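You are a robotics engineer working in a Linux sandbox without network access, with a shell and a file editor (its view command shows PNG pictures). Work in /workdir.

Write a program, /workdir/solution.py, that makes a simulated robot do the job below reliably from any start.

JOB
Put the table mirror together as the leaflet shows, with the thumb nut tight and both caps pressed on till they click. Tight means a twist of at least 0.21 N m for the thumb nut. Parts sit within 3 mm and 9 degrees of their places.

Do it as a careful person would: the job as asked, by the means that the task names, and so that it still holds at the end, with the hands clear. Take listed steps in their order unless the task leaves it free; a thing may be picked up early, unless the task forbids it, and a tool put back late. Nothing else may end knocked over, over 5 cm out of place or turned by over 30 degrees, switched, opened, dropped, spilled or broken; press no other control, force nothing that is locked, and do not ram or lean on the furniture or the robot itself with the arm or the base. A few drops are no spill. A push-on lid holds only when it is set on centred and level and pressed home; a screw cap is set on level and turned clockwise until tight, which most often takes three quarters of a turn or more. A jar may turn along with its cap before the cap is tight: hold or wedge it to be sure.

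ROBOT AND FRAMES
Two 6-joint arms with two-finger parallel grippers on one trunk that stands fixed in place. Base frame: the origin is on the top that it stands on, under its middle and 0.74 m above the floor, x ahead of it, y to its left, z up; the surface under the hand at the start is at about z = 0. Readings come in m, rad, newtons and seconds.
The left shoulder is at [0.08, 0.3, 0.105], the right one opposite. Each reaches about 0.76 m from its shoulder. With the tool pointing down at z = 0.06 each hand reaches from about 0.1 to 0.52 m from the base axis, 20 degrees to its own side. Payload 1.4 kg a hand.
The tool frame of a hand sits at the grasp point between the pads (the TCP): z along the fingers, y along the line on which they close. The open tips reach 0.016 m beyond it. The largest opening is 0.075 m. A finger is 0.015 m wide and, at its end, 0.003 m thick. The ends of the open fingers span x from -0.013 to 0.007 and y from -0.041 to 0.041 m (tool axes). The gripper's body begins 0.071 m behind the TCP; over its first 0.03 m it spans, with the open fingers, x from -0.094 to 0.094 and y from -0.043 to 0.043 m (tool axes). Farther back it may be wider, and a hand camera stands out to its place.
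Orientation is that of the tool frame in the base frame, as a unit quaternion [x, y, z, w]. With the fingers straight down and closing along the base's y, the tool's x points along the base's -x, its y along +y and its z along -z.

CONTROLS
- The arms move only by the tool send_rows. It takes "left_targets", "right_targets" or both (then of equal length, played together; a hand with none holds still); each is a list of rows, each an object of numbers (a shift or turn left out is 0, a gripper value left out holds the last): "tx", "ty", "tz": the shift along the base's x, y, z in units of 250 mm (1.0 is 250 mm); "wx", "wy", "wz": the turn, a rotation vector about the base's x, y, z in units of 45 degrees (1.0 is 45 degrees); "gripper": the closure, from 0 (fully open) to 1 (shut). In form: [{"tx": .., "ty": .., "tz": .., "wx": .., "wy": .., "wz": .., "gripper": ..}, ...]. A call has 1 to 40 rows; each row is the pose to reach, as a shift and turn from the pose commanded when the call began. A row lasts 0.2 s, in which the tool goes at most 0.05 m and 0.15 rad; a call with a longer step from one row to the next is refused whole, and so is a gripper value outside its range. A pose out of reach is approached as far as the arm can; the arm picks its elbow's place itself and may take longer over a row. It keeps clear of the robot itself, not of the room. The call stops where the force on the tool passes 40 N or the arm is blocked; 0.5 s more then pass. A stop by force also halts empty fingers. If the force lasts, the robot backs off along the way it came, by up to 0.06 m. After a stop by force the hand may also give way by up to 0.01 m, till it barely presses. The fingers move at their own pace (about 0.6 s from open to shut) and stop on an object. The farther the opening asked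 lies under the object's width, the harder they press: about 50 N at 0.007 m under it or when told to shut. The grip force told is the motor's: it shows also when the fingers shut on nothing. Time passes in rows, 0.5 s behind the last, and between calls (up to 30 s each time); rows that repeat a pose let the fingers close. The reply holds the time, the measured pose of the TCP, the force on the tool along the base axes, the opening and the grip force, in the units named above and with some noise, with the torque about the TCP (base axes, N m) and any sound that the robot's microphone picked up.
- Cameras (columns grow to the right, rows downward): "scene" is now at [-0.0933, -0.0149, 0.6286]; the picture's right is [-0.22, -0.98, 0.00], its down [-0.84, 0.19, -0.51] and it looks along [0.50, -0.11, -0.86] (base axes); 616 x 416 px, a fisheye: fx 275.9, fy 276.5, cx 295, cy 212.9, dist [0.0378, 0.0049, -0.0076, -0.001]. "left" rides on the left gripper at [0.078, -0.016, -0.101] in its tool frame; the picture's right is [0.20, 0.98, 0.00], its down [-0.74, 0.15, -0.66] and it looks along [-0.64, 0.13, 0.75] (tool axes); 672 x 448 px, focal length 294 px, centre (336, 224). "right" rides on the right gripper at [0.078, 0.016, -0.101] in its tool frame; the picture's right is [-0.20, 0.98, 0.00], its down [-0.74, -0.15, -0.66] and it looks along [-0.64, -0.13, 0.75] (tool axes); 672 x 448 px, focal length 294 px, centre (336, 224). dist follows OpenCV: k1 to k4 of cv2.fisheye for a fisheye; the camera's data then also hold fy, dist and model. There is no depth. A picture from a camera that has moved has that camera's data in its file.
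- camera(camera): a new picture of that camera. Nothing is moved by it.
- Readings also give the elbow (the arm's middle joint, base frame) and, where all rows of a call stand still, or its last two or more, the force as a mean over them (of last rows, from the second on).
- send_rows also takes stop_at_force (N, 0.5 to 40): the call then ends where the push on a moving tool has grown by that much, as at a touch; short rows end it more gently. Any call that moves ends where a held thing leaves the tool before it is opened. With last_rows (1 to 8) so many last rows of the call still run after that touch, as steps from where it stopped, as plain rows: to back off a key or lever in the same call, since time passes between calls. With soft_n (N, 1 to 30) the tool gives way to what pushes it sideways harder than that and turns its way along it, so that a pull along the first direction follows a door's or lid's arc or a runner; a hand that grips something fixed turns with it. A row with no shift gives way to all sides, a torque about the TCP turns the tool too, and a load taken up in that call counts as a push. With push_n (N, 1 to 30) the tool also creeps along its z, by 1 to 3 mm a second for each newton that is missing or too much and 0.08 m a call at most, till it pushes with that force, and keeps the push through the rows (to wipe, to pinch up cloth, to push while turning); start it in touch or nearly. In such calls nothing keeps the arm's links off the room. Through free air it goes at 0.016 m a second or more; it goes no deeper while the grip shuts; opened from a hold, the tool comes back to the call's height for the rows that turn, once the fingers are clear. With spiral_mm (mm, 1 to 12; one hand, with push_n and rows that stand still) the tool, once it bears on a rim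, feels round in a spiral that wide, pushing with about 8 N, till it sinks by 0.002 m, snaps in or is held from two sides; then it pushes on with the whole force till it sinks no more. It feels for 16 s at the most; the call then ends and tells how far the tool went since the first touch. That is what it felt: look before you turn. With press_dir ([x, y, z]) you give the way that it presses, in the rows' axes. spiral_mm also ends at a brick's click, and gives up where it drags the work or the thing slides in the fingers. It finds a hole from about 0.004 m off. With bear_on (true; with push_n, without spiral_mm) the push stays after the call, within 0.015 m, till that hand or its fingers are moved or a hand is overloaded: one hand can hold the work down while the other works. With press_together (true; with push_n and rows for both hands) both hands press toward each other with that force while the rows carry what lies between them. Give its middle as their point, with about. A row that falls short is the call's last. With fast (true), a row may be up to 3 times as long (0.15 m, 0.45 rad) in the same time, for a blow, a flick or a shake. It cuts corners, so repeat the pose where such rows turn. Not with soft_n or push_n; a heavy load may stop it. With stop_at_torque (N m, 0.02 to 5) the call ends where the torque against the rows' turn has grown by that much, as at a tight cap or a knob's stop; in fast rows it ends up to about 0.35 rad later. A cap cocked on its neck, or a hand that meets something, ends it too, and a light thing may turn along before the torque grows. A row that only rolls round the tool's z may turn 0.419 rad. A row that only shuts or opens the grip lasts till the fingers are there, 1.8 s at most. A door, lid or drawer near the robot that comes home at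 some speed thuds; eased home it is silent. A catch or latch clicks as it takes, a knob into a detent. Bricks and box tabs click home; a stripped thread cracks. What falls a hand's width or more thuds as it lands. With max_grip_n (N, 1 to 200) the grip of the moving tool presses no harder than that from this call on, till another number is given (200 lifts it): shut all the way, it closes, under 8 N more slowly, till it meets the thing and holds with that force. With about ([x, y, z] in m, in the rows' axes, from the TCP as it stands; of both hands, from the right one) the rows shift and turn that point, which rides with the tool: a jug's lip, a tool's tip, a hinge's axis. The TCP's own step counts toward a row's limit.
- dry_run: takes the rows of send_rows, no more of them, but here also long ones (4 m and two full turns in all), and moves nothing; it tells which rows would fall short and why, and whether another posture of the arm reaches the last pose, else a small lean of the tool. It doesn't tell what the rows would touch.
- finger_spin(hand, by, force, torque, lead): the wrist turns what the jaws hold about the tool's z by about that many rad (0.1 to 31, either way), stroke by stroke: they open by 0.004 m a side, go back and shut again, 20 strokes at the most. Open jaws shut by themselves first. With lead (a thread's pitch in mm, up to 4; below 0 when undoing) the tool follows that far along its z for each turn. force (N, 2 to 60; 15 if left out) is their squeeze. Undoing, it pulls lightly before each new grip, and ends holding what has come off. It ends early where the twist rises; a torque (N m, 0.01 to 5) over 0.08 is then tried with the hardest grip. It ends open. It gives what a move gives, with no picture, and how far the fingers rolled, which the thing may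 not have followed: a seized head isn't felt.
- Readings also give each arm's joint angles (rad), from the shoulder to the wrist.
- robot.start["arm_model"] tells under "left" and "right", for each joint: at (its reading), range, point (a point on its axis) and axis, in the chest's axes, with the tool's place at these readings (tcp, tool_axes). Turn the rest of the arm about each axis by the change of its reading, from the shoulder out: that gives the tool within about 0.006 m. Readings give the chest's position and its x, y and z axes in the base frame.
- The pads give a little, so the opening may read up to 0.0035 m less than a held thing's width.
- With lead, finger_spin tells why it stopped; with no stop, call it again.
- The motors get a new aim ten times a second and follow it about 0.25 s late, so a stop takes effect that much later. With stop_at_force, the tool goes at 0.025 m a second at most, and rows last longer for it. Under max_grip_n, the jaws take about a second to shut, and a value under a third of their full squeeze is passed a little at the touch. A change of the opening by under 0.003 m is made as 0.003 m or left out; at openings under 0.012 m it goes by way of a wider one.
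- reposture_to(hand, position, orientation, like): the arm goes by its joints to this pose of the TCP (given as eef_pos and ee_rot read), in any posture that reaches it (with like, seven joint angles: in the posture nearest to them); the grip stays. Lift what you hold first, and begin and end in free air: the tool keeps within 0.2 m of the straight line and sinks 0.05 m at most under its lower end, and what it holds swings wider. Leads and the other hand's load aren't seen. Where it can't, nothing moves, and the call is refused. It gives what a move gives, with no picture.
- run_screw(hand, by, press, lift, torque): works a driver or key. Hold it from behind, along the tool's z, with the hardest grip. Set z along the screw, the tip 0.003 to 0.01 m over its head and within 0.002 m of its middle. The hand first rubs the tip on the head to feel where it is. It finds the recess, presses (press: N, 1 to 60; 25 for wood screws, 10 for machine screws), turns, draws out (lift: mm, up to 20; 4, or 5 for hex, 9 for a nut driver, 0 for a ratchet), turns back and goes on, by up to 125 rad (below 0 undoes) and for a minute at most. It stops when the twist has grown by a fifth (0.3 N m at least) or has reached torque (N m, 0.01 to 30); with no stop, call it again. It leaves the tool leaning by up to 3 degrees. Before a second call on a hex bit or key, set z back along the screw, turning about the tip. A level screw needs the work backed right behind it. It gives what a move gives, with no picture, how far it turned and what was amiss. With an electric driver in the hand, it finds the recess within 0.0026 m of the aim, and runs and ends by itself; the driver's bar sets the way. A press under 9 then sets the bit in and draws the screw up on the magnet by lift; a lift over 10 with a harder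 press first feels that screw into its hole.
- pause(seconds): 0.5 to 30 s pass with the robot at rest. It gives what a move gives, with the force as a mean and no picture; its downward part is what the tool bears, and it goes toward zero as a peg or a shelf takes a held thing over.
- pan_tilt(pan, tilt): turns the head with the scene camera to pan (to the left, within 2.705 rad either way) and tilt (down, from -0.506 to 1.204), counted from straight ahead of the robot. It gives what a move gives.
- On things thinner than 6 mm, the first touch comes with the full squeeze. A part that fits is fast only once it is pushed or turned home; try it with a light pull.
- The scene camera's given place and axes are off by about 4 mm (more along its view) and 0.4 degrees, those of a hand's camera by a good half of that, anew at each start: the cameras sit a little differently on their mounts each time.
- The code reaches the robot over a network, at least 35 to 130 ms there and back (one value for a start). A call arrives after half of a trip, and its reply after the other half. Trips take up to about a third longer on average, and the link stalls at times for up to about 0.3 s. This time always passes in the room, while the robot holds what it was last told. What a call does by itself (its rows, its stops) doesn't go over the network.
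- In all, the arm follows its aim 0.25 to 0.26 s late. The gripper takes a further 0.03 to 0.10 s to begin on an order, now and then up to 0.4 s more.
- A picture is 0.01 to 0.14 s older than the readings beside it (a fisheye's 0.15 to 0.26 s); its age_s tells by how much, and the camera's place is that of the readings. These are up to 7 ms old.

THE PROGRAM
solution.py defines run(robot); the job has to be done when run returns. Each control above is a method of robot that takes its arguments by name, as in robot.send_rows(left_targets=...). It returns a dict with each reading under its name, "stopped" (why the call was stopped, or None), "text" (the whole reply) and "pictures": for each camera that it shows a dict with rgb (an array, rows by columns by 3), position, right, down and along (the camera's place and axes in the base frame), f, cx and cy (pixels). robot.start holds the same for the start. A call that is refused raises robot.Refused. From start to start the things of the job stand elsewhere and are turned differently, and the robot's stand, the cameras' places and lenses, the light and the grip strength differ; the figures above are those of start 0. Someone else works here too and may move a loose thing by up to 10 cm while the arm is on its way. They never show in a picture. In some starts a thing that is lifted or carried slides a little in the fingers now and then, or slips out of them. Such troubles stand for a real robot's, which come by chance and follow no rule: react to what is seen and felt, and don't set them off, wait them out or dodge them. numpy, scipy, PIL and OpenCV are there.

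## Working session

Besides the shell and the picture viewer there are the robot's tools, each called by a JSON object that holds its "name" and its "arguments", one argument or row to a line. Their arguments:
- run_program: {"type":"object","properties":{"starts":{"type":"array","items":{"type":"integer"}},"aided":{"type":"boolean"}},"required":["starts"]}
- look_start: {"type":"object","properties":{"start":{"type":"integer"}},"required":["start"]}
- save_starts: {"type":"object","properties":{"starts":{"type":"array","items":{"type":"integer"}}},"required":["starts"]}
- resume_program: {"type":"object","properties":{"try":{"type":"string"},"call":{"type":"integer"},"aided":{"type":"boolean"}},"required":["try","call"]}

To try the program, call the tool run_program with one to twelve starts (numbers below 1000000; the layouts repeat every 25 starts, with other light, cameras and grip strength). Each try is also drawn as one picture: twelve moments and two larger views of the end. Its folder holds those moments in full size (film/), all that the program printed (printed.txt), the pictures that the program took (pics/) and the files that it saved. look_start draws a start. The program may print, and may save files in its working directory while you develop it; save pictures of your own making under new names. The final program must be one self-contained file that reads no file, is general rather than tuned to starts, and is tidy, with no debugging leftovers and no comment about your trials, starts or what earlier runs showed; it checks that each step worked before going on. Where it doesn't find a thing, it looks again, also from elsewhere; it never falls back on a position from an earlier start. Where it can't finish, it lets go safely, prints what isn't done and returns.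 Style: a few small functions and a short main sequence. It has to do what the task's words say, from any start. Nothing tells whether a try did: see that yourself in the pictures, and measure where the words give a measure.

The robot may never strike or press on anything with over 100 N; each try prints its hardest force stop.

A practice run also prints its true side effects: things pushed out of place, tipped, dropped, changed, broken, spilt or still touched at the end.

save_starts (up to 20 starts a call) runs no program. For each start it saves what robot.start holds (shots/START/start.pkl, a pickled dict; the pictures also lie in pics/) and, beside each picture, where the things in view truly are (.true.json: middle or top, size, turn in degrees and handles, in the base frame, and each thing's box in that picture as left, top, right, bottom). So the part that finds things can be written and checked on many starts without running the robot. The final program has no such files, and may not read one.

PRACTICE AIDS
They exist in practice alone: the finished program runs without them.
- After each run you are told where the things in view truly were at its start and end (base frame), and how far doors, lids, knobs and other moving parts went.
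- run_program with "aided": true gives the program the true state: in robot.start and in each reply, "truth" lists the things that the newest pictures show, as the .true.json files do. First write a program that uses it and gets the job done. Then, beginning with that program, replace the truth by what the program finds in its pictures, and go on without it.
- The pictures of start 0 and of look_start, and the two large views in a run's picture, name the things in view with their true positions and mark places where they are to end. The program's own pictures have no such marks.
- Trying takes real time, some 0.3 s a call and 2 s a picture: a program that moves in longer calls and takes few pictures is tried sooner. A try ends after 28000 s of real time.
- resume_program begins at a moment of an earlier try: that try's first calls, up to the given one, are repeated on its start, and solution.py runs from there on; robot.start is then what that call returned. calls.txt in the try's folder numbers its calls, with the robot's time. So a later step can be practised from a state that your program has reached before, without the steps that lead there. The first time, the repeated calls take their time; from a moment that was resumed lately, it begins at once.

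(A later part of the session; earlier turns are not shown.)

```bash
cd /workdir && cat src/g_world.py
```

```text
# ---------------------------------------------------------------- the world

LOOSE = ("foot", "crossbar", "column", "cap 1", "cap 2", "nut")
FIXED = ("leaflet", "rack", "holder")
STORED = {"post 1": ("holder", frame([0.033, 0, 0.008])), "post 2": ("holder", frame([-0.033, 0, 0.008])),
          "mirror": ("rack", frame(Z * 0.08))}
WIDTH = {"foot": 10, "column": 25.5, "crossbar": 23, "nut": 29, "post": 16, "mirror": 12.6, "cap": 22.8}
IN_STAND, SEATED = spread([0.6, 0.4, 0.3], [1, 0.6, 0.7]), spread([0.5, 0.5, 1.2], [1.5, 1.5, 2.5])
ON_TABLE = spread([3, 3, 0.1], [0.1, 0.1, 3])
PADS = frame(Z * 8 * MM)
PARK = np.array([0, -0.6, 1.75, 1.45, np.pi / 2, 0])
ABSENT = 0.3  # a thing is gone if less than this share of it shows in its colour


class World:
    """The robot with all that it knows of the room."""

    def __init__(self, robot):
        self.robot, self.belief, self.rng = robot, Belief(), np.random.default_rng(0)
        self.arms = {side: Arm(robot.start, side, self.belief) for side in SIDES}
        self.missing, self.unsure, self.handled, self.done = set(LOOSE + FIXED), set(), set(), set()
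        self.places = [arm.start_tool[:3, 3] for arm in self.arms.values()] + [(-0.1, 0.35, 0), (-0.1, -0.35, 0)]
        self.tints, self.plays, self.clicks, self.setbacks = {}, {}, 0, 0
        self.belief.define("head", frame(), spread(0, 0))
        self.belief.define("scene camera", frame(), spread([4, 4, 6], 0.5), "head")
        for name in FIXED + LOOSE:
            self.put(name, frame())
        for name, (stand, pose) in STORED.items():
            self.mount(name, stand, pose)

    def poses(self, *without):
        """Where all things are that have been found."""
        return {name: self.belief.pose(name) for name in (*FIXED, *LOOSE, *STORED)
                if name not in without and self.missing.isdisjoint(self.belief.lineage(name))}

    def offset(self, name, goal):
        return unframe(inv(goal) @ self.belief.pose(name))

    def holder(self):
        return next((arm for arm in self.arms.values() if arm.held), None)

    def partner(self, arm):
        return self.arms[SIDES[arm.side == "left"]]

    def put(self, name, pose, sigma=ON_TABLE):
        """Enters a thing as resting on the table."""
        self.belief.define(name, pose, spread(0, 0))
        self.belief.loosen(name, sigma, level(pose))

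    def mount(self, name, parent, pose):
        """Enters a thing as sitting on another, with some play."""
        self.plays[name] = IN_STAND if parent in FIXED else SEATED, pose
        self.belief.define(name, pose, self.plays[name][0], parent)

    def lose(self, name):
        self.put(name, self.belief.pose(name))
        self.missing.add(name)
        self.unsure.discard(name)
        if not any(name in self.belief.lineage(step)[1:] for step in self.done):
            self.done.discard(name)

    def unsettle(self, name, size):
        """Allows for a thing to have slid by about so many millimetres, in the ways that it can."""
        belief, parent, upright = self.belief, self.belief.parent[name], level(self.belief.pose(name))
        if parent in self.arms:
            belief.loosen(name, size * spread([0, 0, 1.5], 0), upright)
            belief.loosen(name, size * spread([0.25, 0.03, 0.25], [0.1, 0.5, 0.1]), inv(belief.value[name]) @ PADS)
        elif parent:
            belief.fade(name, 1 / (1 + size ** 2), *self.plays[name])
        else:
            belief.loosen(name, size * spread([1, 1, 0], [0, 0, 1.5]), upright)

    def jostle(self, size):
        """Allows for the foot to have been pushed, and for the posts on it to have shifted in their play."""
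        for name in {"foot", "post 1", "post 2"} & self.done:
            self.unsettle(name, size)

    # ------------------------------------------------------------ seeing

    def view(self, camera, picture=None):
        """Makes a picture ready for measuring, with all that may hide a thing in it."""
        picture = picture or self.robot.camera(camera=camera)["pictures"][camera]
        belief, view = self.belief, View(camera + " camera", picture)
        told = camera_pose(picture)
        if camera == "scene" and norm(unframe(inv(told) @ belief.value["head"])) > 2e-3:
            belief.define("head", told, spread(1, 0.15))
        self.arrange(view)
        if camera not in self.tints:
            table = np.mgrid[0.1:0.55:0.01, -0.35:0.35:0.01, 0:1].reshape(3, -1).T
            table = carry(inv(view.pose), table)
            self.tints[camera] = np.percentile(read(view.warmth, view.project(table[view.visible(table)])), 30)
        view.warmth -= self.tints[camera]
        return view

    def arrange(self, view, posture=None):
        """Tells a view where everything is; with a posture, as its own arm would see it from there."""
        own = self.arms.get(kind(view.camera))
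        view.pose = self.belief.pose(view.camera) if posture is None else own.tool_at(posture) @ own.mount
        back = inv(view.pose)
        view.things = {name: back @ pose for name, pose in {**self.poses(), "stand": frame()}.items()}
        view.balls = np.c_[carry(back, MAST[:, :3]), MAST[:, 3]]
        for side, arm in self.arms.items():
            angles = posture if arm is own and posture is not None else arm.angles()
            tool = view.things["palm " + side] = back @ arm.tool_at(angles)
            for k, flip in enumerate((np.eye(4), np.diag([1.0, -1, 1, 1]))):
                view.things[f"finger {side} {k}"] = tool @ flip @ frame(Y * arm.opening / 2)
            middles, radii = arm.balls(angles)
            view.balls = np.r_[view.balls, np.c_[carry(back, middles), radii][:14 if arm is own else None]]

    def measure(self, view, name):
        """Fits one thing. Gives whether it was found, or None where too little of it should show."""
        believed, doubt = self.belief.relate(view.camera, name)[0], self.belief.doubt(view.camera, name)
        swing = np.sqrt(doubt[5, 5])
        fits = [view.fit(name, believed, doubt, believed @ spin(k * swing))
                for k in ((0, -1, 1) if swing > 6 * DEG else (0,))]
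        fit = max(filter(None, fits), key=lambda fit: fit.share, default=None)
        if fit and fit.share > 0.62 + 3 / fit.count:
            self.belief.settle(view.camera, name, fit.pose, fit.information)
            self.arrange(view)
            return True
        return False if fit and fit.count > 25 else None

    def measure_all(self, view):
        """Measures the things that are near enough, the most telling first. The fitted mirror swings too freely."""
        distance = {name: norm(view.things[name][:3, 3]) for name in self.poses("leaflet", *self.done & {"mirror"})}
        names = [name for name in distance if distance[name] < max(0.4, 1.6 * view.pose[2, 3])]
        names.sort(key=lambda name: -len(shape_of(name).paint) / distance[name] ** 2)
        return {name: self.measure(view, name) for name in names}

    def seek(self, view, name):
        """Measures a thing that is not quite where it was believed to be."""
        belief = self.belief
        before = dict(belief.value), belief.cov.copy()
        for size in (3, 9, 20) if belief.parent[name] in self.arms else (3, 9):
            for other in set(belief.lineage(name)) & {*LOOSE, *STORED}:
                self.unsettle(other, size)
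            if self.measure(view, name):
                return True
        belief.value, belief.cov = before
        return False

    def look(self, arm, *needed):
        """Measures with a hand's camera. Gives for each thing whether it was found; some must not be gone."""
        view = self.view(arm.side)
        seen = self.measure_all(view)
        for name in needed:
            if seen.get(name) is False:
                seen[name] = self.seek(view, name)
            if not seen.get(name) and name != arm.held and view.presence(name) < ABSENT:
                self.unsure |= set(self.belief.lineage(name)) & {name, "foot"}
                raise Trouble(f"the {name} is not where it should be")
        return seen

    # ------------------------------------------------------------ moving

    def take(self, reply):
        """Takes in the readings of a reply."""
        self.clicks += bool(re.search(r"heard:.*(snap|click)", reply["text"]))
        for side, arm in self.arms.items():
            tool = arm.forward(np.array(reply[side + "_joint angles"])[arm.used])
            tool[:3, 3] = reply[side + "_eef_pos"]
            arm.moved(arm.inverse(tool))
            arm.opening = reply[side + "_grip_width"]
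        return reply

    def command(self, arm, rows, **options):
        """Sends rows to one arm, and makes sure that it still has what it held."""
        reply = self.take(self.robot.send_rows(**{arm.side + "_targets": rows}, **options))
        if reply["stopped"] or "push_n" in options:
            arm.heading, arm.pressed = np.zeros(6), np.zeros(6)
        if arm.held and arm.opening < 0.4 * WIDTH[kind(arm.held)] * MM:
            name, arm.held = arm.held, None
            self.lose(name)
            raise Trouble(f"the {name} has slipped out of the fingers")
        if reply["stopped"] and not options:
            raise Trouble(f"the {arm.side} arm was stopped")
        return reply

    def grip(self, arm, opening):
        self.command(arm, [{"gripper": closure(opening)}] * 3)

    def send(self, arm, aims, opening, options):
        """Sends rows through these poses, the first of which is the one now commanded."""
        poses = [aims[0]]
        for aim in aims[1:]:
            poses += list(line(poses[-1], aim, 0.045))
        poses += poses[-1:] * 2
        for first in range(0, len(poses) - 1, 40):
            origin, rows = poses[first], []
            for pose in poses[first + 1:first + 41]:
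                row = np.r_[(pose - origin)[:3, 3] / 0.25, unframe(pose @ inv(origin))[3:] / (45 * DEG)]
                rows.append(dict(zip(("tx", "ty", "tz", "wx", "wy", "wz"), row.tolist())))
            if opening is not None:
                rows[0]["gripper"] = closure(opening)
            reply = self.command(arm, rows, **options)
            if reply["stopped"]:
                break
        return reply

    def follow(self, arm, path, opening=None, press=False, **options):
        """Leads an arm through true joint angles, aiming ahead of each joint by its friction."""
        anchor = arm.angles() + arm.pressed
        path, headings = np.r_[[anchor], path], [arm.heading]
        for angles in path[1:]:
            turned = (abs(angles - anchor) > 5e-4) | ((angles - anchor) * headings[-1] > 0)
            headings.append(np.where(turned, np.sign(angles - anchor), headings[-1]))
            anchor = np.where(turned, angles, anchor)
        slack = self.belief.value[arm.side + " slack"]
        aims = path - arm.bend(path) + slack * (arm.slack - headings) + arm.friction(path) * headings
        reply = self.send(arm, arm.forward(np.clip(aims, *(arm.limits + [0.004, -0.004]).T)), opening, options)
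        arm.slack = np.where(abs(np.diff(path, axis=0)).sum(0) > 0.02, headings[-1], arm.slack)
        if not reply["stopped"]:
            if not (press or arm.pressed.any()) and abs(path - path[0]).max() < 0.2:
                overshoot = (arm.angles() - path[-1]) * headings[-1] * (headings[-1] * arm.heading < 0)
                arm.drag *= 1 - np.clip(0.2 * overshoot / arm.friction(path[-1]), -0.2, 0.2)
            arm.heading, arm.pressed = headings[-1], (path[-1] - arm.angles()) * press
        return reply

    def glide(self, arm, goal, pace=0.015, **options):
        """Moves the tool straight to a true pose."""
        path = arm.solve(line(arm.tool_at(arm.angles() + arm.pressed), goal, pace))
        if arm.room_to_move(path).min() < 0.01:
            raise Trouble(f"the {arm.side} arm is at the end of its reach")
        return self.follow(arm, path, **options)

    def rise(self, arm, height):
        """Lifts the tool straight up, or draws it back along itself where it can go no higher."""
        tool = self.belief.pose(arm.side)
        goals = frame(Z * height) @ tool, tool @ frame(-Z * height)
        self.glide(arm, goals[int(arm.room_to_move(arm.solve(goals[0])) < 0.02)])

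    def travel(self, arm, goal, opening=None):
        """Takes an arm round all obstacles to these joint angles."""
        load = arm.held and carry(self.belief.value[arm.held], shape_of(arm.held).points[::12])
        room, widths = Room(self, self.poses(arm.held)), list({arm.opening, opening or arm.opening})
        stops = room.route(arm, goal, widths, load)
        if not stops:
            self.rise(arm, 0.03)
            stops = room.route(arm, goal, widths, load)
        if not stops:
            raise Trouble(f"no free way for the {arm.side} arm")
        path = []
        for a, b in zip(stops, stops[1:]):
            path += list(np.linspace(a, b, int(norm((b - a) * REACH) / 0.03) + 2)[1:]) + [b]
        if arm.held:
            self.unsettle(arm.held, 3)
        self.follow(arm, path, opening)

    def park(self, *arms):
        for arm in arms or self.arms.values():
            if norm(arm.angles() - PARK) > 0.1:
                if not arm.held and arm.opening < 0.032:
                    self.grip(arm, arm.opening + 0.02)
                self.travel(arm, PARK, None if arm.held else OPEN)
```

```bash
cd /workdir && cat src/h_plan.py
```

```text
# ---------------------------------------------------------------- planning

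def behind_leaflet(world, points):
    leaflet = world.belief.pose("leaflet")
    return ((points[..., :2] - leaflet[:2, 3]) @ leaflet[:2, 1] > 0.115) & ("leaflet" not in world.missing)


class Room:
    """Height map of what stands on the table, grown cell by cell so that balls can be looked up."""

    CELL, CORNER, SIZE = 2.5 * MM, np.array([-0.35, -0.8]), (540, 640)

    def __init__(self, world, poses):
        self.world = world
        heights = self.walls(world) * np.int16(1000)
        for name, pose in {**poses, "stand": frame()}.items():
            points = carry(pose, shape_of(name).points)
            np.maximum.at(heights, self.cells(points), (points[:, 2] / MM).astype(np.int16))
        maps, kernels = [heights], [cv2.getStructuringElement(k, (3, 3)) for k in (cv2.MORPH_CROSS, cv2.MORPH_RECT)]
        for k in range(28):
            maps.append(cv2.dilate(maps[-1], kernels[k % 2]))
        self.maps = np.array(maps)

    @classmethod
    def cells(cls, points):
        cells = np.clip(np.round((points[..., :2] - cls.CORNER) / cls.CELL), 0, np.array(cls.SIZE) - 1).astype(int)
        return cells[..., 0], cells[..., 1]

    @classmethod
    def walls(cls, world):
        """Bars the space behind the leaflet, and all that is not near a place where a thing has been."""
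        outside = np.ones(cls.SIZE, np.uint8)
        cv2.fillConvexPoly(outside, cv2.convexHull(np.int32(np.c_[cls.cells(np.array(world.places))[::-1]])), 0)
        grid = np.moveaxis(np.indices(cls.SIZE), 0, -1) * cls.CELL + cls.CORNER
        return (cv2.distanceTransform(outside, cv2.DIST_L2, 5) * cls.CELL > 0.15) | behind_leaflet(world, grid)

    def above(self, points, radii):
        """Height of balls over what is under or beside them."""
        growth = np.clip(np.ceil(radii / self.CELL - 0.01), 0, len(self.maps) - 1).astype(int)
        return points[..., 2] - self.maps[(growth, *self.cells(points))] * MM

    def free(self, arm, angles, margin, opening, load=None, other=None):
        """Which postures keep this margin to the room, and are clear of the robot itself."""
        margin = np.reshape(margin, (-1, 1))
        points = [(FINGER_POINTS + Y * width / 2) * [1, sign, 1] for width in np.ravel(opening) for sign in (-1, 1)]
        points = carry(arm.tool_at(angles), np.vstack(points + ([] if load is None else [load])))
        middles, radii = arm.balls(angles)
        free = (self.above(points, margin) > margin - 2 * MM).all(1)
        free &= (self.above(middles[:, 4:], radii[4:] + margin) > radii[4:] + margin).all(1)
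        partner = self.world.partner(arm)
        fixed = np.r_[np.column_stack(partner.balls(partner.angles() if other is None else other)), MAST]
        middles, radii = np.hstack([middles, points[:, ::12]]), np.r_[radii, np.full(len(points[0, ::12]), 0.005)]
        gaps = cdist(middles.reshape(-1, 3), fixed[:, :3]) - fixed[:, 3]
        free &= (gaps.min(1).reshape(len(angles), -1) > radii + 0.012 + margin).all(1)
        own = norm(middles[:, 16:, None] - middles[:, None, :6], axis=-1).min(2) - radii[0] - radii[16:]
        return free & (own > 0.004).all(1) & (arm.room_to_move(angles) > 0.035)

    def route(self, arm, goal, opening, load):
        """Joint waypoints from the arm's posture to the goal, or None."""
        ends = np.array([arm.angles(), goal])
        tips = arm.tool_at(ends)[:, :3, 3]

        def free(angles):
            away = cdist(arm.tool_at(angles)[:, :3, 3], tips).min(1)
            return self.free(arm, angles, np.clip(0.3 * away, 2 * MM, 14 * MM), opening, load) | (away < 8 * MM)

        def joined(a, b):
            return free(np.linspace(a, b, int(norm((b - a) * REACH) / 0.008) + 3)[1:-1]).all()

        rng = self.world.rng
        if joined(*ends):
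            return list(ends)
        for width in (0.15, 0.3, 0.5, 0.8):
            nodes = ends[0] + np.diff(ends, axis=0) * rng.uniform(-0.2, 1.2, (700, 1)).clip(0, 1)
            nodes += rng.normal(size=nodes.shape) * width * rng.uniform(0.2, 1, (700, 1))
            nodes = np.r_[ends, nodes[free(nodes)][:150]]
            costs, sound = cdist(nodes * REACH, nodes * REACH) ** 1.2 + 0.02, set()
            costs[0, 1] = costs[1, 0] = 0
            for _ in range(120):
                before, path = dijkstra(costs, indices=1, return_predecessors=True)[1], [0]
                while before[path[-1]] >= 0:
                    path.append(before[path[-1]])
                legs = [leg for leg in zip(path, path[1:]) if leg not in sound]
                for a, b in legs:
                    if joined(nodes[a], nodes[b]):
                        sound.add((a, b))
                    else:
                        costs[a, b] = costs[b, a] = 0
                if len(path) > 1 and sound.issuperset(legs):
                    return list(nodes[path])
        return None


def grasps(name, height, yaws, pitches, x=0, back=0):
    """Tool poses in a part's frame, by style and by the part's symmetry; x and height are the pads'."""
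    return [turns(name) @ frame(np.array([x, 0, height]) * MM, Z * yaw * DEG) @ spin(np.pi - pitch * DEG, Y)
            @ frame(-Z * (8 + back) * MM) for yaw in yaws for pitch in pitches]


def askew(styles):
    """The same grasps with the pads at a slant, for tight corners. The part swings square as they close."""
    return [style @ PADS @ frame(turn=np.array([roll, 0, twist]) * DEG) @ inv(PADS)
            for style in styles for roll in (-20, -10, 0, 10, 20) for twist in (-12, 0, 12)]


# The grasps in which a part can be fitted, and those that only serve to bring it nearer or to right it.
FITTING = {
    "foot": grasps("foot", 50, range(0, 180, 20), (0, 20, 35)),
    "column": grasps("column", 33, [15], (0, 15, 30, 45)),
    "crossbar": grasps("crossbar", 9.5, [0], (0, 12, -15)) + grasps("crossbar", 11, [0], (24, 36, -30)),
    "nut": grasps("nut", 11, [15], [0]),
    "post": grasps("post", 42, [0, 90], (0, 15, 25, 35, 45, -20, -35)),
    "mirror": grasps("mirror", 0, [0], (0, 15, 25, 35, 45, -20, -35), back=8)
    + grasps("mirror", 0, [0], (25, 40, 55, -30), back=35),
    "cap": grasps("cap", 12, [0], (15, 22, 30, -20, -32)) + grasps("cap", 13, [0], (38, 45)),
}
STEEP = [sign * pitch for pitch in (50, 70, 90, 140, 160, 180) for sign in (1, -1)]
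MAKESHIFT = {
    "foot": [],
    "column": grasps("column", 30, [15], STEEP[:6], back=3) + askew(grasps("column", 33, [15], (45, -40))),
    "crossbar": grasps("crossbar", 18, range(0, 360, 90), (0, 20, 40), x=80) + grasps("crossbar", 18, [90], STEEP, 80, 3),
    "nut": grasps("nut", 11, [15], [20]) + grasps("nut", 6, [15], STEEP, back=3)
    + askew(grasps("nut", 12.5, [15], (35, 45, -35))),
    "post": grasps("post", 48, [0, 90], STEEP[:6], back=3),
    "mirror": [],
    "cap": grasps("cap", 10, [0], STEEP, back=3) + askew(grasps("cap", 13, [0], (35, 45, -35))),
}
GRASPS = {name: np.array(FITTING[name] + MAKESHIFT[name]) for name in FITTING}
# How a part can rest on the table: tipped by so many degrees toward a direction; and how much further
# it may be tipped when it is let go.
RESTS = {"foot": ([(0, 0)], 0), "column": ([(0, 15), (90, 15)], 10), "crossbar": ([(0, 90), (90, 90), (180, 90)], 15),
         "nut": ([(0, 15), (90, 15), (180, 15)], 15), "post": ([(0, 0), (90, 0), (90, 90)], 0), "mirror": ([], 0),
         "cap": ([(0, 0), (90, 0), (180, 0)], 15)}
# The steps in the leaflet's order: what the part sits on, its seat there (x, z), and its way into the seat.
SEATS = {"column": ("foot", 0, 16, 71), "crossbar": ("foot", 0, 66, 21), "nut": ("foot", 0, 75.7, 11.3),
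         "post 1": ("crossbar", 80, 9.7, 22), "post 2": ("crossbar", -80, 9.7, 22), "mirror": ("crossbar", 0, 95.5, 22),
         "cap 1": ("post 1", 0, 94, 8), "cap 2": ("post 2", 0, 94, 8)}
STEPS = ("foot", *SEATS)
DEPTH = {"holder": 18, "rack": 12}
HOVER = 10 * MM
RELAY = 3  # the effort of setting a part down on the way and taking it anew


def seat_on_parent(step):
    return frame(np.array([SEATS[step][1], 0, SEATS[step][2]]) * MM)


def seat_on_foot(step):
    return frame() if step == "foot" else seat_on_foot(SEATS[step][0]) @ seat_on_parent(step)


def seat(world, step):
    """Where a part belongs now. The mirror goes between the tops of the posts, however these lean."""
    if step == "mirror":
        a, b = ((world.belief.pose(post) @ frame(Z * 0.102))[:3, 3] for post in ("post 1", "post 2"))
        return frame((a + b) / 2 - Z * 0.0162, Z * np.arctan2(a[1] - b[1], a[0] - b[0]))
    return world.belief.pose(SEATS[step][0]) @ seat_on_parent(step)


def lift_for(world, name):
    """How far a part must rise to be clear of what it stands on or in."""
    parent = world.belief.parent[name]
    return (0 if parent is None else DEPTH.get(parent) or SEATS[name][3]) * MM + HOVER


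def gape(name):
    """How far the fingers open beside a part."""
    return (WIDTH[kind(name)] + 20) * MM


def effort(arm, tools, lift, room=None, name=None):
    """How awkward it is to hold the tool at these poses and straight above; infinite where it can't be."""
    costs, fine = np.full(tools.shape[:-2], np.inf), (tools[..., 2, 2] < -0.5) & (abs(tools[..., 2, 1]) < 0.4)
    if not fine.any():
        return costs
    tools = tools[fine]
    low, high = arm.solve(tools), arm.solve(frame(Z * lift) @ tools)
    leeway = np.minimum(arm.room_to_move(low), arm.room_to_move(high))
    cost = np.where(leeway > 0.05, 0.08 / np.clip(leeway - 0.03, 0.01, 0.4), np.inf)
    cost += 1.5 * norm(tools[:, :2, 3] - arm.pivots[0, :2], axis=-1)
    cost += 1.5 * (1 + tools[:, 2, 2]) + 0.3 * (tools[:, 2, 0] > 0.1) + 2 * abs(tools[:, 2, 1])
    for margin, penalty in ((0, np.inf), (3 * MM, 1)) if room else ():
        live, openings = np.isfinite(cost), (WIDTH[kind(name)] * MM, gape(name))
        if live.any():
            cost[live] += np.where(room.free(arm, low[live], margin, openings, other=PARK)
                                   & room.free(arm, high[live], margin, openings[0], other=PARK), 0, penalty)
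    costs[fine] = cost
    return costs


def efforts(world, name, poses, lift, room=None, seating=False):
    """Effort of holding a part at these poses, by arm and style of grasp. A cap is seated across the mirror."""
    styles, count = GRASPS[kind(name)][:, ::1 + (seating and kind(name) == "cap")], len(FITTING[kind(name)])
    costs = np.full(poses.shape[:-2] + (2, len(styles)), np.inf)
    for group in (slice(count), slice(count, count if seating else None)):
        if np.isinf(costs).all():
            tools = poses[..., None, None, :, :] @ styles[group]
            costs[..., group] = np.stack([effort(arm, tools, lift, room, name).min(-1) for arm in world.arms.values()], -2)
    return costs + 2 * RELAY * np.maximum(0, np.arccos(np.clip(-styles[:, 0, 2, 2], -1, 1)) - 1)


def seat_efforts(world, step, seats, room=None):
    return efforts(world, step, seats, SEATS[step][3] * MM + HOVER, room, seating=True)


def pick_efforts(world, name, poses):
    """The same for taking a part from among things at these poses."""
    room = Room(world, {other: pose for other, pose in poses.items() if other != name})
    return efforts(world, name, poses[name], lift_for(world, name), room)


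def least(costs):
    return costs.min((-1, -2))


def step_effort(step, picks, seats):
    """Effort of a whole step. Posts and mirror can't be set down on the way."""
    direct = least(picks + seats)
    return direct if step in STORED else np.minimum(direct, least(picks) + least(seats) + RELAY)


def spots(world, name, room, yaws, rest=np.eye(4)):
    """Places on a grid at which a part would rest on free table."""
    places = np.mgrid[0.1:0.5:0.02, -0.36:0.37:0.02, 0:1].reshape(3, -1).T
    places = frame(places[:, None], np.outer(yaws, Z) * DEG).reshape(-1, 4, 4)
    points = carry(places @ rest, shape_of(name).hull) * [1, 1, 0]
    points = np.concatenate([points * share + places[:, None, :3, 3] * (1 - share) for share in (1, 0.6, 0.2)], 1)
    bases = [arm.pivots[0] * [1, 1, 0] for arm in world.arms.values()]
    apart = cdist(points.reshape(-1, 3), bases).reshape(len(places), -1).min(1) > 0.11
    return places[apart & (room.above(points, np.array(0.015)) >= 0).all(1)]


def site_effort(world, site, picks):
    """Effort of all steps with the foot at this site, taking the finished mirror apart in thought."""
    start = world.poses()
    poses, total = {**start, "foot": site, **{step: site @ seat_on_foot(step) for step in SEATS}}, 0
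    room = Room(world, poses)
    if not all(room.free(arm, PARK[None], 15 * MM, OPEN, other=PARK) for arm in world.arms.values()):
        return np.inf
    for step in reversed(SEATS):
        if np.isfinite(total):
            poses[step] = start[step]
            seats = seat_efforts(world, step, site @ seat_on_foot(step), Room(world, poses))
            total += step_effort(step, pick_efforts(world, step, poses), seats)
    if np.isfinite(total) and not np.allclose(site[:2, 3], start["foot"][:2, 3]):
        total += least(picks["foot"] + pick_efforts(world, "foot", poses))
    return total


def choose_site(world):
    """Where the foot should stand so that every step is within easy reach."""
    poses = world.poses()
    picks = {name: pick_efforts(world, name, world.poses(*STEPS[:k])) for k, name in enumerate(STEPS)}
    sites = np.r_[poses["foot"] @ turns("foot"), spots(world, "foot", Room(world, world.poses("foot")), range(0, 360, 15))]
    costs = np.r_[-1, -1, np.zeros(len(sites) - 2)]
    for step in sorted(SEATS, key=lambda step: step not in STORED):
        live = np.isfinite(costs)
        if live.any():
            costs[live] += step_effort(step, picks[step], seat_efforts(world, step, sites[live] @ seat_on_foot(step)))
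    ranked = []
    while np.isfinite(costs.min()) and len(ranked) < 80 and np.isfinite([cost for cost, _ in ranked]).sum() < 6:
        k = costs.argmin()
        ranked.append((site_effort(world, sites[k], picks), k))
        costs[norm((sites - sites[k])[:, :2] @ [0.06, 0, 0, 1], axis=1) < 0.03] += 0.5
        costs[k] = np.inf
    if not ranked or np.isinf(min(ranked)[0]):
        raise Trouble("no place on the table suits all steps")
    return sites[min(ranked)[1]]
```

```bash
cd /workdir && cat src/i_search.py
```

```text
# ---------------------------------------------------------------- searching

# In the order of the search: the least score at which a thing counts as seen.
SCORES = {"leaflet": 0.45, "foot": 0.7, "rack": 0.6, "holder": 0.7, "crossbar": 0.7, "column": 0.85,
          "cap 1": 0.68, "cap 2": 0.68, "nut": 0.8}
TABLE = np.mgrid[0:0.8:0.02, -0.56:0.57:0.02, 0.01:1].reshape(3, -1).T
NEAR = 0.36


def rate_places(world, view, name, riders):
    """Rated poses all over the table at which the picture looks like a thing with what rides on it."""
    shape, back = shape_of(name), inv(view.pose)
    step = max(4 * MM, 0.8 * shape.grain)
    grid = np.mgrid[-0.1:0.82:step, -0.6:0.6:step, 0:1].reshape(3, -1).T
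    seen = carry(back, grid)
    grid = grid[view.inside(view.project(seen)) & (seen[:, 2] > 0.03) & ~behind_leaflet(world, grid)
                & (norm(seen, axis=1) < 2.2 * view.pose[2, 3])]
    arc, found = 2 * np.pi / shape.symmetry, []
    rate, others = view.rater(name), [(view.rater(other), pose) for other, pose in riders.items()]
    for turn in spin(np.arange(0, arc, 1.5 * step / shape.radius if shape.symmetry < 12 else arc)):
        places = grid[grid @ turn[:3, 1] > 0.2] if name == "leaflet" else grid
        shifts = places @ back[:3, :3].T
        ratings = rate(back @ turn, shifts)
        live = np.flatnonzero(ratings > 0.1)
        if others:
            ratings[live] += np.mean([other(back @ turn @ pose, shifts[live]) for other, pose in others], 0)
            ratings /= 2
        found += [(ratings[k], frame(places[k]) @ turn) for k in live[np.argsort(-ratings[live])[:60]]]
    return found


def best_guess(world, view, name, decoys):
    """The score and pose of what is most like a thing in a picture, by colour, size and edges."""
    shape, back, things = shape_of(name), inv(view.pose), view.things
    riders = {other: world.belief.relate(name, other)[0] for other in SEATS if name in world.belief.lineage(other)[1:]}
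    found, guesses = rate_places(world, view, name, riders), [(0, None)]
    doubt = np.diag((shape.grain * np.array([1, 1, 0.01, 0.1, 0.1, min(1 / shape.radius, 40)])) ** 2)
    while found and len(guesses) < 6:
        rating, pose = max(found, key=lambda place: place[0])
        found = [place for place in found if norm((place[1] - pose)[:3, 3]) > 3 * shape.grain]
        view.things = {**things, **{other: back @ pose @ place for other, place in riders.items()}}
        share, seen = (view.fit(name, back @ pose, doubt, back @ pose) or (0.4, back @ pose))[:2]
        failures = sum(other == kind(name) and norm(place - pose[:3, 3]) < 0.03 for other, place in decoys)
        guesses.append(((rating + share / 2) * 0.7 ** failures, view.pose @ seen))
    view.things = things
    return max(guesses, key=lambda guess: guess[0])


def discover(world, view, decoys):
    """Enters the missing things that a picture shows."""
    belief = world.belief
    for name in SCORES:
        score, pose = best_guess(world, view, name, decoys) if name in world.missing else (0, None)
        if score > SCORES[name]:
            pose = turned_like(frame(pose[:3, 3] * [1, 1, 0], unframe(pose)[3:] * Z), belief.pose(name), name)
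            belief.define(name, pose, spread([30, 30, 0.1], [0.1, 0.1, 15]))
            belief.insist(view.camera, name, inv(view.pose) @ pose,
                          spread([4, 4, 99], [99, 99, min(0.25 / shape_of(name).radius, 15)]))
            world.missing.remove(name)
            world.places.append(pose[:3, 3])
            world.arrange(view)
            if name != "leaflet":
                world.unsure.add(name)
                world.measure(view, name)


def inspect(world, view, decoys):
    """Checks the known things against a picture. Only a look from near settles whether one is there."""
    for name, found in world.measure_all(view).items():
        if name in view.things and name in world.unsure and norm(view.things[name][:3, 3]) < NEAR:
            found = world.seek(view, name) if found is False else found
            if found:
                world.unsure.remove(name)
            elif found is False:
                decoys.append((kind(name), world.belief.pose(name)[:3, 3]))
                world.lose(name)
                world.arrange(view)
        elif found is False and name in LOOSE and world.belief.parent[name] is None:
            world.unsure.add(name)
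    discover(world, view, decoys)


def clearness(view, points):
    """How well a view would show small things at these points, from 0 to 1."""
    points = carry(inv(view.pose), points)
    shows = view.visible(points) & (abs(view.project(points) - view.centre) < 0.87 * view.centre).all(1)
    return shows * np.interp(norm(points, axis=1), [0.3, NEAR, 0.6], [1, 0.6, 0.1])


def vantage(world, points, weights, rng):
    """The free arm and the posture from which its camera sees the most of these weighted points."""
    room, options = Room(world, world.poses()), []
    lowest = 0.2 if world.missing & set(FIXED) else 0.14
    for side, arm in world.arms.items():
        aims = points[rng.choice(len(points), 2000, p=weights / weights.sum())] - arm.pivots[0]
        angles = rng.uniform([-0.4, -0.8, 0.4, -0.5, 1.1, -1.6], [0.4, 1, 2.4, 0.3, 2.04, 1.6], (2000, 6))
        angles[:, 0] += np.arctan2(aims[:, 1], aims[:, 0])
        angles[:, 3] += np.pi - angles[:, 1] - angles[:, 2]
        angles = angles[abs(arm.tool_at(angles)[:, 2, 3] - lowest - 0.05) < 0.05]
        view = View(side + " camera", world.robot.start["pictures"][side])
        for posture in angles[room.free(arm, angles, 0.03, OPEN, other=PARK)][:0 if arm.held else 80]:
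            world.arrange(view, posture)
            options.append((clearness(view, points) ** 2 @ weights, side, posture))
    if not options:
        raise Trouble("no hand can get to where it could look")
    _, side, posture = max(options, key=lambda option: option[0])
    return world.arms[side], posture


def worth_seeing(world, unseen):
    """Points to look at and their weights: round the things in doubt, and where a missing one may be."""
    points = [carry(world.belief.pose(name), ring(0.7 * shape_of(name).radius + 0.012, 0.015, 8))
              for name in sorted(world.unsure)]
    weights = [np.full(8, 1 / 8)] * len(points)
    if world.missing:
        points, weights = points + [TABLE], weights + [2 * unseen / unseen.sum()]
    return np.vstack(points), np.concatenate(weights)


def search(world):
    """Looks from ever new places till every thing is found and none is in doubt."""
    reach = cdist(TABLE, [arm.pivots[1] for arm in world.arms.values()]).min(1)
    unseen, decoys, rng = np.interp(reach, [0.5, 0.7], [1, 0.02]), [], np.random.default_rng(len(world.places))
    cameras = ["scene", *SIDES] if world.missing else ["scene"]
    world.park()
    for _ in range(12):
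        for camera in cameras:
            view = world.view(camera)
            inspect(world, view, decoys)
            unseen *= 1 - (0.9 * view.visible(carry(inv(view.pose), TABLE)) if camera == "scene"
                           else 0.9 * clearness(view, TABLE))
        if not world.missing and not world.unsure:
            break
        unseen *= (Room(world, world.poses()).above(TABLE, np.array(0.005)) > 0) + 0.02 * ~behind_leaflet(world, TABLE)
        arm, posture = vantage(world, *worth_seeing(world, unseen), rng)
        world.park(*(other for other in world.arms.values() if other is not arm))
        world.travel(arm, posture)
        cameras = [arm.side] + ["scene"] * bool(world.missing)
    world.unsure.clear()
    world.park()
    if world.missing:
        raise Trouble("not found: " + ", ".join(sorted(world.missing)))


def wake_up(world):
    """Clears the view, and learns how much the joints drag and where the hands' cameras sit."""
    world.take(world.robot.pan_tilt(pan=0, tilt=1.05))
    for side, arm in world.arms.items():
        world.follow(arm, np.linspace(arm.solve(frame(Z * 0.025) @ world.belief.pose(side)), PARK, 8))
        for sign in (1, -1, 1, -1, 1, 0):
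            world.follow(arm, [PARK + 0.025 * sign])
        view = world.view(side)
        view.things = {}
        world.measure(view, "hand " + side)
```

```bash
cd /workdir && cat src/j_skills.py src/k_main.py
```

```text
# ---------------------------------------------------------------- handling

EXITS = np.array([(0, 0, -1), (0.6, 0, -0.8), (1, 0, -0.2), (-0.6, 0, -0.8)])
REST = {"nut": 7.7 * MM, "cap": 1 * MM}  # how far over its seat a part rests till it is turned or pressed
ON_TABLE, SEATED = spread([3, 3, 0.1], [0.1, 0.1, 3]), spread([0.6, 0.6, 1.5], [2, 2, 3])
COARSE, FAIR = spread([2.5, 2.5, 1.5], [2, 2, 3]), spread(0.9, [1.5, 1.5, 2.5])


def choice(world, costs):
    """The arm and the style of grasp with the least effort."""
    if np.isinf(costs.min()):
        raise Trouble("a part is out of reach")
    side, style = np.unravel_index(costs.argmin(), costs.shape)
    return world.arms[SIDES[side]], style


def doorway(world, arm, tool, name):
    """A pose from which the open hand can go straight to a grasp, and to which it can withdraw."""
    room = Room(world, world.poses())
    for margin, depth in itertools.product((0.012, 0.006, 0.002), (0.04, 0.055, 0.07, 0.085, 0.1)):
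        for way in np.r_[EXITS, [-tool[2, :3]]]:
            path = arm.solve(line(tool, tool @ frame(way * depth), 0.008))
            if (room.free(arm, path, MM, gape(name)).all()
                    and room.free(arm, path[-1:], margin, [0, gape(name), OPEN]).all()):
                return tool @ frame(way * depth)
    return tool @ frame(-Z * 0.03)


def steer(world, arm, mover, goal, tolerance, *needed):
    """Looks and corrects till the tool or its load is at the goal, a function that gives the pose."""
    belief = world.belief
    for attempt in range(7):
        if arm.held:
            world.unsettle(arm.held, 0.15)
        world.look(arm, *needed)
        error = unframe(inv(goal()) @ belief.pose(mover))
        log('steer', mover, error)
        if (abs(error) < tolerance * (1 + 0.2 * attempt)).all():
            return
        if attempt > 3 and norm(error[:3]) > 3 * MM:
            break
        world.glide(arm, goal() @ belief.relate(mover, arm.side)[0])
    raise Trouble(f"the {arm.side} hand does not get to its place")


def reach_for(world, arm, name, holds):
    """Brings the open fingers round a part, in the easiest of these tool poses in its frame."""
    belief = world.belief
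    world.park(*(other for other in world.arms.values() if other is not arm))
    for attempt in range(3):
        room = Room(world, world.poses(name))
        hold = holds[np.argmin(effort(arm, belief.pose(name) @ holds, lift_for(world, name), room, name))]
        door = doorway(world, arm, belief.pose(name) @ hold, name)
        if attempt and norm(unframe(inv(door) @ belief.pose(arm.side)) * [1, 1, 1, 0.05, 0.05, 0.05]) < 0.006:
            break
        world.travel(arm, arm.solve(door), OPEN)
        world.look(arm, name)
    world.grip(arm, gape(name))
    world.glide(arm, frame(Z * MM) @ belief.pose(name) @ hold)
    steer(world, arm, arm.side, lambda: belief.pose(name) @ hold, FAIR, name)
    return hold


def pick(world, name, costs):
    """Takes a part and lifts it clear."""
    belief, (arm, style) = world.belief, choice(world, costs)
    log('pick', name, arm.side, style, costs.min())
    hold, lift = reach_for(world, arm, name, GRASPS[kind(name)][style]), lift_for(world, name)
    parent = belief.parent[name]
    belief.attach(name, arm.side)
    world.grip(arm, 0)
    if not -3.5 < arm.opening / MM - WIDTH[kind(name)] < 2:
        belief.attach(name, parent)
        world.unsure.add(name)
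        raise Trouble(f"the fingers have missed the {name}")
    arm.held = name
    belief.loosen(name, spread([0.5, 2, 0.5], [3, 1, 3]), hold)
    belief.insist(name, arm.side, hold, spread([9, 0.2, 9], [0.5, 9, 0.5]))
    world.look(arm)
    world.glide(arm, frame(Z * lift) @ belief.pose(arm.side), pace=0.008)
    world.unsettle(name, 1)
    world.look(arm, name)
    log('in hand', unframe(belief.value[name] @ hold))
    return arm


def carry_effort(world, arm, poses, lift, room=None):
    """Effort of bringing the held part to these poses as it is held, for each turn that it allows."""
    return effort(arm, poses[..., None, :, :] @ turns(arm.held) @ inv(world.belief.value[arm.held]), lift, room, arm.held)


def bring(world, arm, pose, lift):
    """Carries the held part to above a pose."""
    costs = carry_effort(world, arm, pose, lift, Room(world, world.poses(arm.held)))
    costs = np.minimum(costs, carry_effort(world, arm, pose, lift) + 9)
    tool = pose @ turns(arm.held)[costs.argmin()] @ inv(world.belief.value[arm.held])
    if np.isinf(costs.min()):
        raise Trouble(f"the place for the {arm.held} is out of reach")
    world.travel(arm, arm.solve(frame(Z * lift) @ tool))


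def lower(world, arm, goal, way, lag):
    """Lowers the held part bit by bit till it lags so far behind, then eases off."""
    belief, height = world.belief, way + 2 * MM
    tool = goal @ inv(belief.value[arm.held])
    while height > -2.5 * MM and belief.pose(arm.held)[2, 3] - goal[2, 3] < height + lag:
        height = max(height - (3.5 if height > way - 8 * MM else 7) * MM, -3 * MM)
        reply = world.glide(arm, frame(Z * height) @ tool, pace=0.004, press=True)
        log('lower', round(height * 1e3), unframe(inv(goal) @ belief.pose(arm.held)), reply[arm.side + '_ft_force'])
    world.glide(arm, belief.pose(arm.side))


def release(world, arm, parent, pose):
    """Lets go of the held part, which should come to rest at this pose, withdraws and looks at it."""
    name, arm.held = arm.held, None
    world.grip(arm, gape(name))
    world.belief.define(name, inv(world.belief.pose(parent)) @ pose, SEATED if parent else ON_TABLE, parent)
    world.glide(arm, doorway(world, arm, world.belief.pose(arm.side), name))
    world.look(arm, name)


def set_down(world, arm, spot):
    """Puts the held part on the table."""
    name = arm.held

    def goal():
        return turned_like(spot, world.belief.pose(name), name)

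    bring(world, arm, spot, HOVER + 5 * MM)
    steer(world, arm, name, lambda: frame(Z * 6 * MM) @ goal(), COARSE, name)
    lower(world, arm, goal(), 4 * MM, 3 * MM)
    release(world, arm, None, spot)


def insert(world, arm, parent, place, way):
    """Puts the held part into its place, a function that gives the pose, from so far above."""
    belief, name, rng = world.belief, arm.held, np.random.default_rng(len(world.places))
    rest, aside = REST.get(kind(name), 0), np.zeros(3)
    fine = spread([0.4, 0.4, 1.2], [1, 1, 0.6 * MM / shape_of(name).radius / DEG])

    def goal():
        return turned_like(place(), belief.pose(name), name)

    bring(world, arm, place(), way + HOVER)
    for _ in range(4):
        world.jostle(0.5)
        steer(world, arm, name, lambda: frame(aside + Z * (way + 3 * MM)) @ goal(), fine, parent, name)
        lower(world, arm, frame(aside) @ goal(), way, (2.5 if kind(name) == "cap" else 5.5) * MM)
        world.jostle(1)
        world.unsettle(name, 1)
        world.look(arm)
        error = unframe(inv(goal()) @ belief.pose(name))
        log('sunk', error)
        if norm(error[:2]) < 2 * MM and error[2] < (way + MM if kind(name) == "cap" else rest + 2.5 * MM):
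            return release(world, arm, parent, frame(Z * rest) @ place())
        world.glide(arm, frame(Z * (way + 5 * MM - error[2])) @ belief.pose(arm.side), pace=0.006)
        aside = rng.normal(size=3) * [0.5, 0.5, 0] * MM
    raise Trouble(f"the {name} does not go into its place")


def halfway(world, arm, seats=None):
    """A spot on the table for the held part, from which it can best be taken to where these efforts apply."""
    name, room = arm.held, Room(world, world.poses(arm.held))

    def total(poses, room=None):
        onward = efforts(world, name, poses, HOVER, room)
        onward = 0 if seats is None else np.minimum(least(onward + seats), least(onward) + 3 * RELAY)
        return carry_effort(world, arm, poses, HOVER, room).min(-1) + onward

    places = spots(world, name, room, np.arange(0, 360 / shape_of(name).symmetry, 30))
    places = places[np.argsort(total(places))[:120]]
    costs = total(places, room)
    if not np.isfinite(costs).any():
        raise Trouble(f"no free spot for the {name}")
    return places[costs.argmin()]


def fetch(world, step):
    """Gets a part into a grasp that suits its seat, setting it down on the way where need be."""
    lift = SEATS[step][3] * MM + HOVER
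    for _ in range(3):
        room = Room(world, world.poses(step))
        seats = seat_efforts(world, step, seat(world, step), room)
        arm = world.holder() or pick(world, step, pick_efforts(world, step, world.poses()) + np.minimum(seats, 3 * RELAY))
        upright = step != "nut" or world.belief.value[step][2, 2] < -0.9
        if step in STORED or upright and np.isfinite(carry_effort(world, arm, seat(world, step), lift, room)).any():
            return arm
        set_down(world, arm, halfway(world, arm, seats))
    raise Trouble(f"no grasp of the {step} suits its seat")


# ---------------------------------------------------------------- fastening

TWIST = 0.34  # N m beyond the arm's own friction: safely tight, and well short of stripping the thread
FINGERTIPS = np.concatenate(grasps("cap", 18, (0, 30, 60), (0, 15, 25, 35, 45), back=6.5)) @ frame(-X * 5 * MM)


def over_nut(world, yaws, heights=0):
    """Tool poses that hold the nut turned by these angles on the foot, and so much higher than now."""
    heights = world.belief.value["nut"][2, 3] + heights
    return world.belief.pose("foot") @ frame(np.multiply.outer(heights, Z), np.multiply.outer(yaws, Z)) @ GRASPS["nut"][0, 0]


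def plan_stroke(world):
    """The arm, the angles at which its clockwise stroke begins and ends, and where its wrist is unrolled."""
    yaws, room, options = np.arange(0, 720, 15) * DEG, Room(world, world.poses("nut")), []
    for side, arm in world.arms.items():
        tools = over_nut(world, yaws)
        costs, rolls = effort(arm, tools, HOVER, room, "nut"), abs(arm.solve(tools)[:, 5])
        for first, count in itertools.product(range(24), (4, 6, 8, 10)):
            span = slice(first, first + count + 1)
            options.append((costs[span].mean() + rolls[span].min() - 0.1 * count, side,
                            yaws[first + count], yaws[first], yaws[span][rolls[span].argmin()]))
    cost, side, *angles = min(options)
    if np.isinf(cost):
        raise Trouble("no hand can turn the nut")
    return world.arms[side], *angles


def on_flats(world, yaw):
    """The nearest angle at which the pads lie on flats of the nut."""
    return yaw + (unframe(world.belief.value["nut"])[5] - yaw + 15 * DEG) % (30 * DEG) - 15 * DEG


def swivel(world, arm, start, end, push=0, pace=0.12, **options):
    """Turns the hand about the nut's axis while pushing down. Gives the reply."""
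    yaws = np.linspace(start, end, 2 + int(abs(end - start) / pace))[1:]
    path = arm.solve(over_nut(world, yaws, (yaws - start) / (2 * np.pi) * MM * (push > 0)))
    return world.follow(arm, [angles + arm.give(angles, push) for angles in path], press=push > 0, **options)


def let_go_of_nut(world, arm, near):
    """Opens the fingers and looks at the nut. Gives the hand's angle, which is near the given one."""
    belief = world.belief
    yaw = near - unframe(inv(over_nut(world, near)) @ belief.pose(arm.side))[5]
    swivel(world, arm, yaw, yaw, opening=gape("nut"))
    belief.define("nut", frame(Z * belief.value["nut"][2, 3], Z * yaw), spread([0.2, 0.2, 0.7], [0.5, 0.5, 4]), "foot")
    belief.loosen("foot", spread([1.5, 1.5, 0], [0, 0, 5]))
    belief.loosen("crossbar", spread(0, [0, 0, 2]))
    world.look(arm, "foot", "nut")
    log('nut', unframe(inv(seat_on_parent('nut')) @ belief.value['nut']), 'foot', unframe(belief.pose('foot')), 'bar', unframe(belief.value['crossbar'])[5] / DEG)
    return yaw


def cinch(world, arm, start, yaw):
    """Turns the nut in small steps while feeling the twist. Gives the last angle and whether it is tight."""
    def step(k, push):
        reply = swivel(world, arm, yaw - 2 * DEG * (k - 1), yaw - 2 * DEG * k, push)
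        log('cinch', k, reply[arm.side + "_moment"], reply[arm.side + "_ft_force"])
        return reply[arm.side + "_moment"][2]

    swivel(world, arm, start, yaw + 10 * DEG)
    friction = np.mean([step(k, 0) for k in range(-4, 1)][1:])
    world.grip(arm, 0)
    for k in range(20):
        twist = step(k, min(6 + 0.4 * k, 12)) - friction
        if twist > TWIST or k > 7 and twist < 0.08:
            break
    return let_go_of_nut(world, arm, yaw - 2 * DEG * k), twist > TWIST


def tighten(world):
    """Runs the nut down stroke by stroke, and tightens it."""
    arm, first, last, unrolled = plan_stroke(world)
    yaw = on_flats(world, first)
    reach_for(world, arm, "nut", inv(world.belief.pose("nut")) @ over_nut(world, np.array([yaw])))
    for _ in range(int(10 * 2 * np.pi / (first - last))):
        nearly_home = world.belief.value["nut"][2, 3] - seat_on_parent("nut")[2, 3] < 2.5 * MM
        world.grip(arm, 0)
        swivel(world, arm, yaw, yaw, 4)
        reply = swivel(world, arm, yaw, yaw + last - first, 4, 0.07 if nearly_home else 0.12, stop_at_torque=0.2)
        log('stroke', reply[arm.side + "_moment"], reply[arm.side + "_ft_force"])
        yaw, tight = let_go_of_nut(world, arm, (first + last) / 2), False
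        if reply["stopped"] and nearly_home:
            yaw, tight = cinch(world, arm, yaw, on_flats(world, unrolled + 10 * DEG))
        if tight:
            return world.glide(arm, doorway(world, arm, world.belief.pose(arm.side), "nut"))
        swivel(world, arm, yaw, on_flats(world, first))
        yaw = on_flats(world, first)
    raise Trouble("the nut does not get tight")


def press_home(world, name):
    """Presses a cap down with the shut fingers till it clicks."""
    belief, room = world.belief, Room(world, world.poses(name))
    costs = np.array([effort(arm, belief.pose(name) @ FINGERTIPS, 2 * HOVER, room, name) for arm in world.arms.values()])
    arm, k = choice(world, costs - [[0.3 * (norm(arm.angles() - PARK) > 0.1)] for arm in world.arms.values()])
    world.park(*(other for other in world.arms.values() if other is not arm))
    world.travel(arm, arm.solve(frame(Z * 2 * HOVER) @ belief.pose(name) @ FINGERTIPS[k]), 0)
    steer(world, arm, arm.side, lambda: frame(Z * 4 * MM) @ belief.pose(name) @ FINGERTIPS[k], FAIR, name)
    touch, clicks = belief.pose(name) @ FINGERTIPS[k], world.clicks
    world.glide(arm, frame(-Z * 2 * MM) @ touch, pace=0.003, press=True)
    for force in range(6, 31, 4):
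        if world.clicks == clicks:
            reply = world.follow(arm, [arm.solve(touch) + arm.give(arm.solve(touch), force)], press=True)
            log('press', force, unframe(inv(touch) @ belief.pose(arm.side)), reply[arm.side + '_ft_force'])
    world.follow(arm, [arm.solve(touch)])
    world.rise(arm, 2 * HOVER)
    world.jostle(1)
    world.unsettle(name, 1)
    world.look(arm, name)
    if world.clicks == clicks:
        raise Trouble(f"the {name} has not clicked")


# ---------------------------------------------------------------- the job

def in_place(world, step):
    """Whether a part was last seen on its seat."""
    pose = world.belief.pose(step)
    error = unframe(inv(turned_like(seat(world, step), pose, step)) @ pose)
    log('in place?', step, error)
    return (world.belief.parent[step] == SEATS[step][0] and norm(error[:2]) < 2.5 * MM
            and error[2] < REST.get(kind(step), 0) + 2.5 * MM and norm(error[3:5]) < 6 * DEG)


def place_foot(world):
    """Stands the foot where all the work can be reached."""
    if world.holder():
        set_down(world, world.holder(), halfway(world, world.holder()))
    site, poses = choose_site(world), world.poses()
    log('site', unframe(site))
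    if np.allclose(site[:2, 3], poses["foot"][:2, 3]):
        return world.belief.define("foot", site, ON_TABLE)
    costs = pick_efforts(world, "foot", poses) + pick_efforts(world, "foot", {**poses, "foot": site})
    set_down(world, pick(world, "foot", costs), site)


def fit(world, step):
    """Does one step of the leaflet."""
    if not in_place(world, step):
        insert(world, fetch(world, step), SEATS[step][0], lambda: seat(world, step), SEATS[step][3] * MM)
    if not in_place(world, step):
        raise Trouble(f"the {step} does not sit right")
    if step == "nut":
        tighten(world)
    if kind(step) == "cap":
        press_home(world, step)


def persist(world, action, *args):
    """Looks round and acts, several times over if things go wrong."""
    for attempts_left in reversed(range(5)):
        try:
            search(world)
            return action(world, *args)
        except (Trouble, world.robot.Refused) as trouble:
            print(f"trouble: {trouble}")
            if not attempts_left:
                raise


def put_away(world):
    """Puts a held part back in its stand or on the table, and takes the hands clear."""
    arm = world.holder()
    if arm and arm.held in STORED:
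        stand, pose = STORED[arm.held]
        insert(world, arm, stand, lambda: world.belief.pose(stand) @ pose, DEPTH[stand] * MM)
    elif arm:
        set_down(world, arm, halfway(world, arm))
    world.park()


def run(robot):
    world, left = World(robot), list(SEATS)
    try:
        wake_up(world)
        persist(world, place_foot)
        while left:
            persist(world, fit, left[0])
            print(f"done: {left.pop(0)}")
    except (Trouble, robot.Refused):
        print("not done: " + ", ".join(left))
    try:
        put_away(world)
    except (Trouble, robot.Refused) as trouble:
        print(f"the hands are not clear: {trouble}")
```

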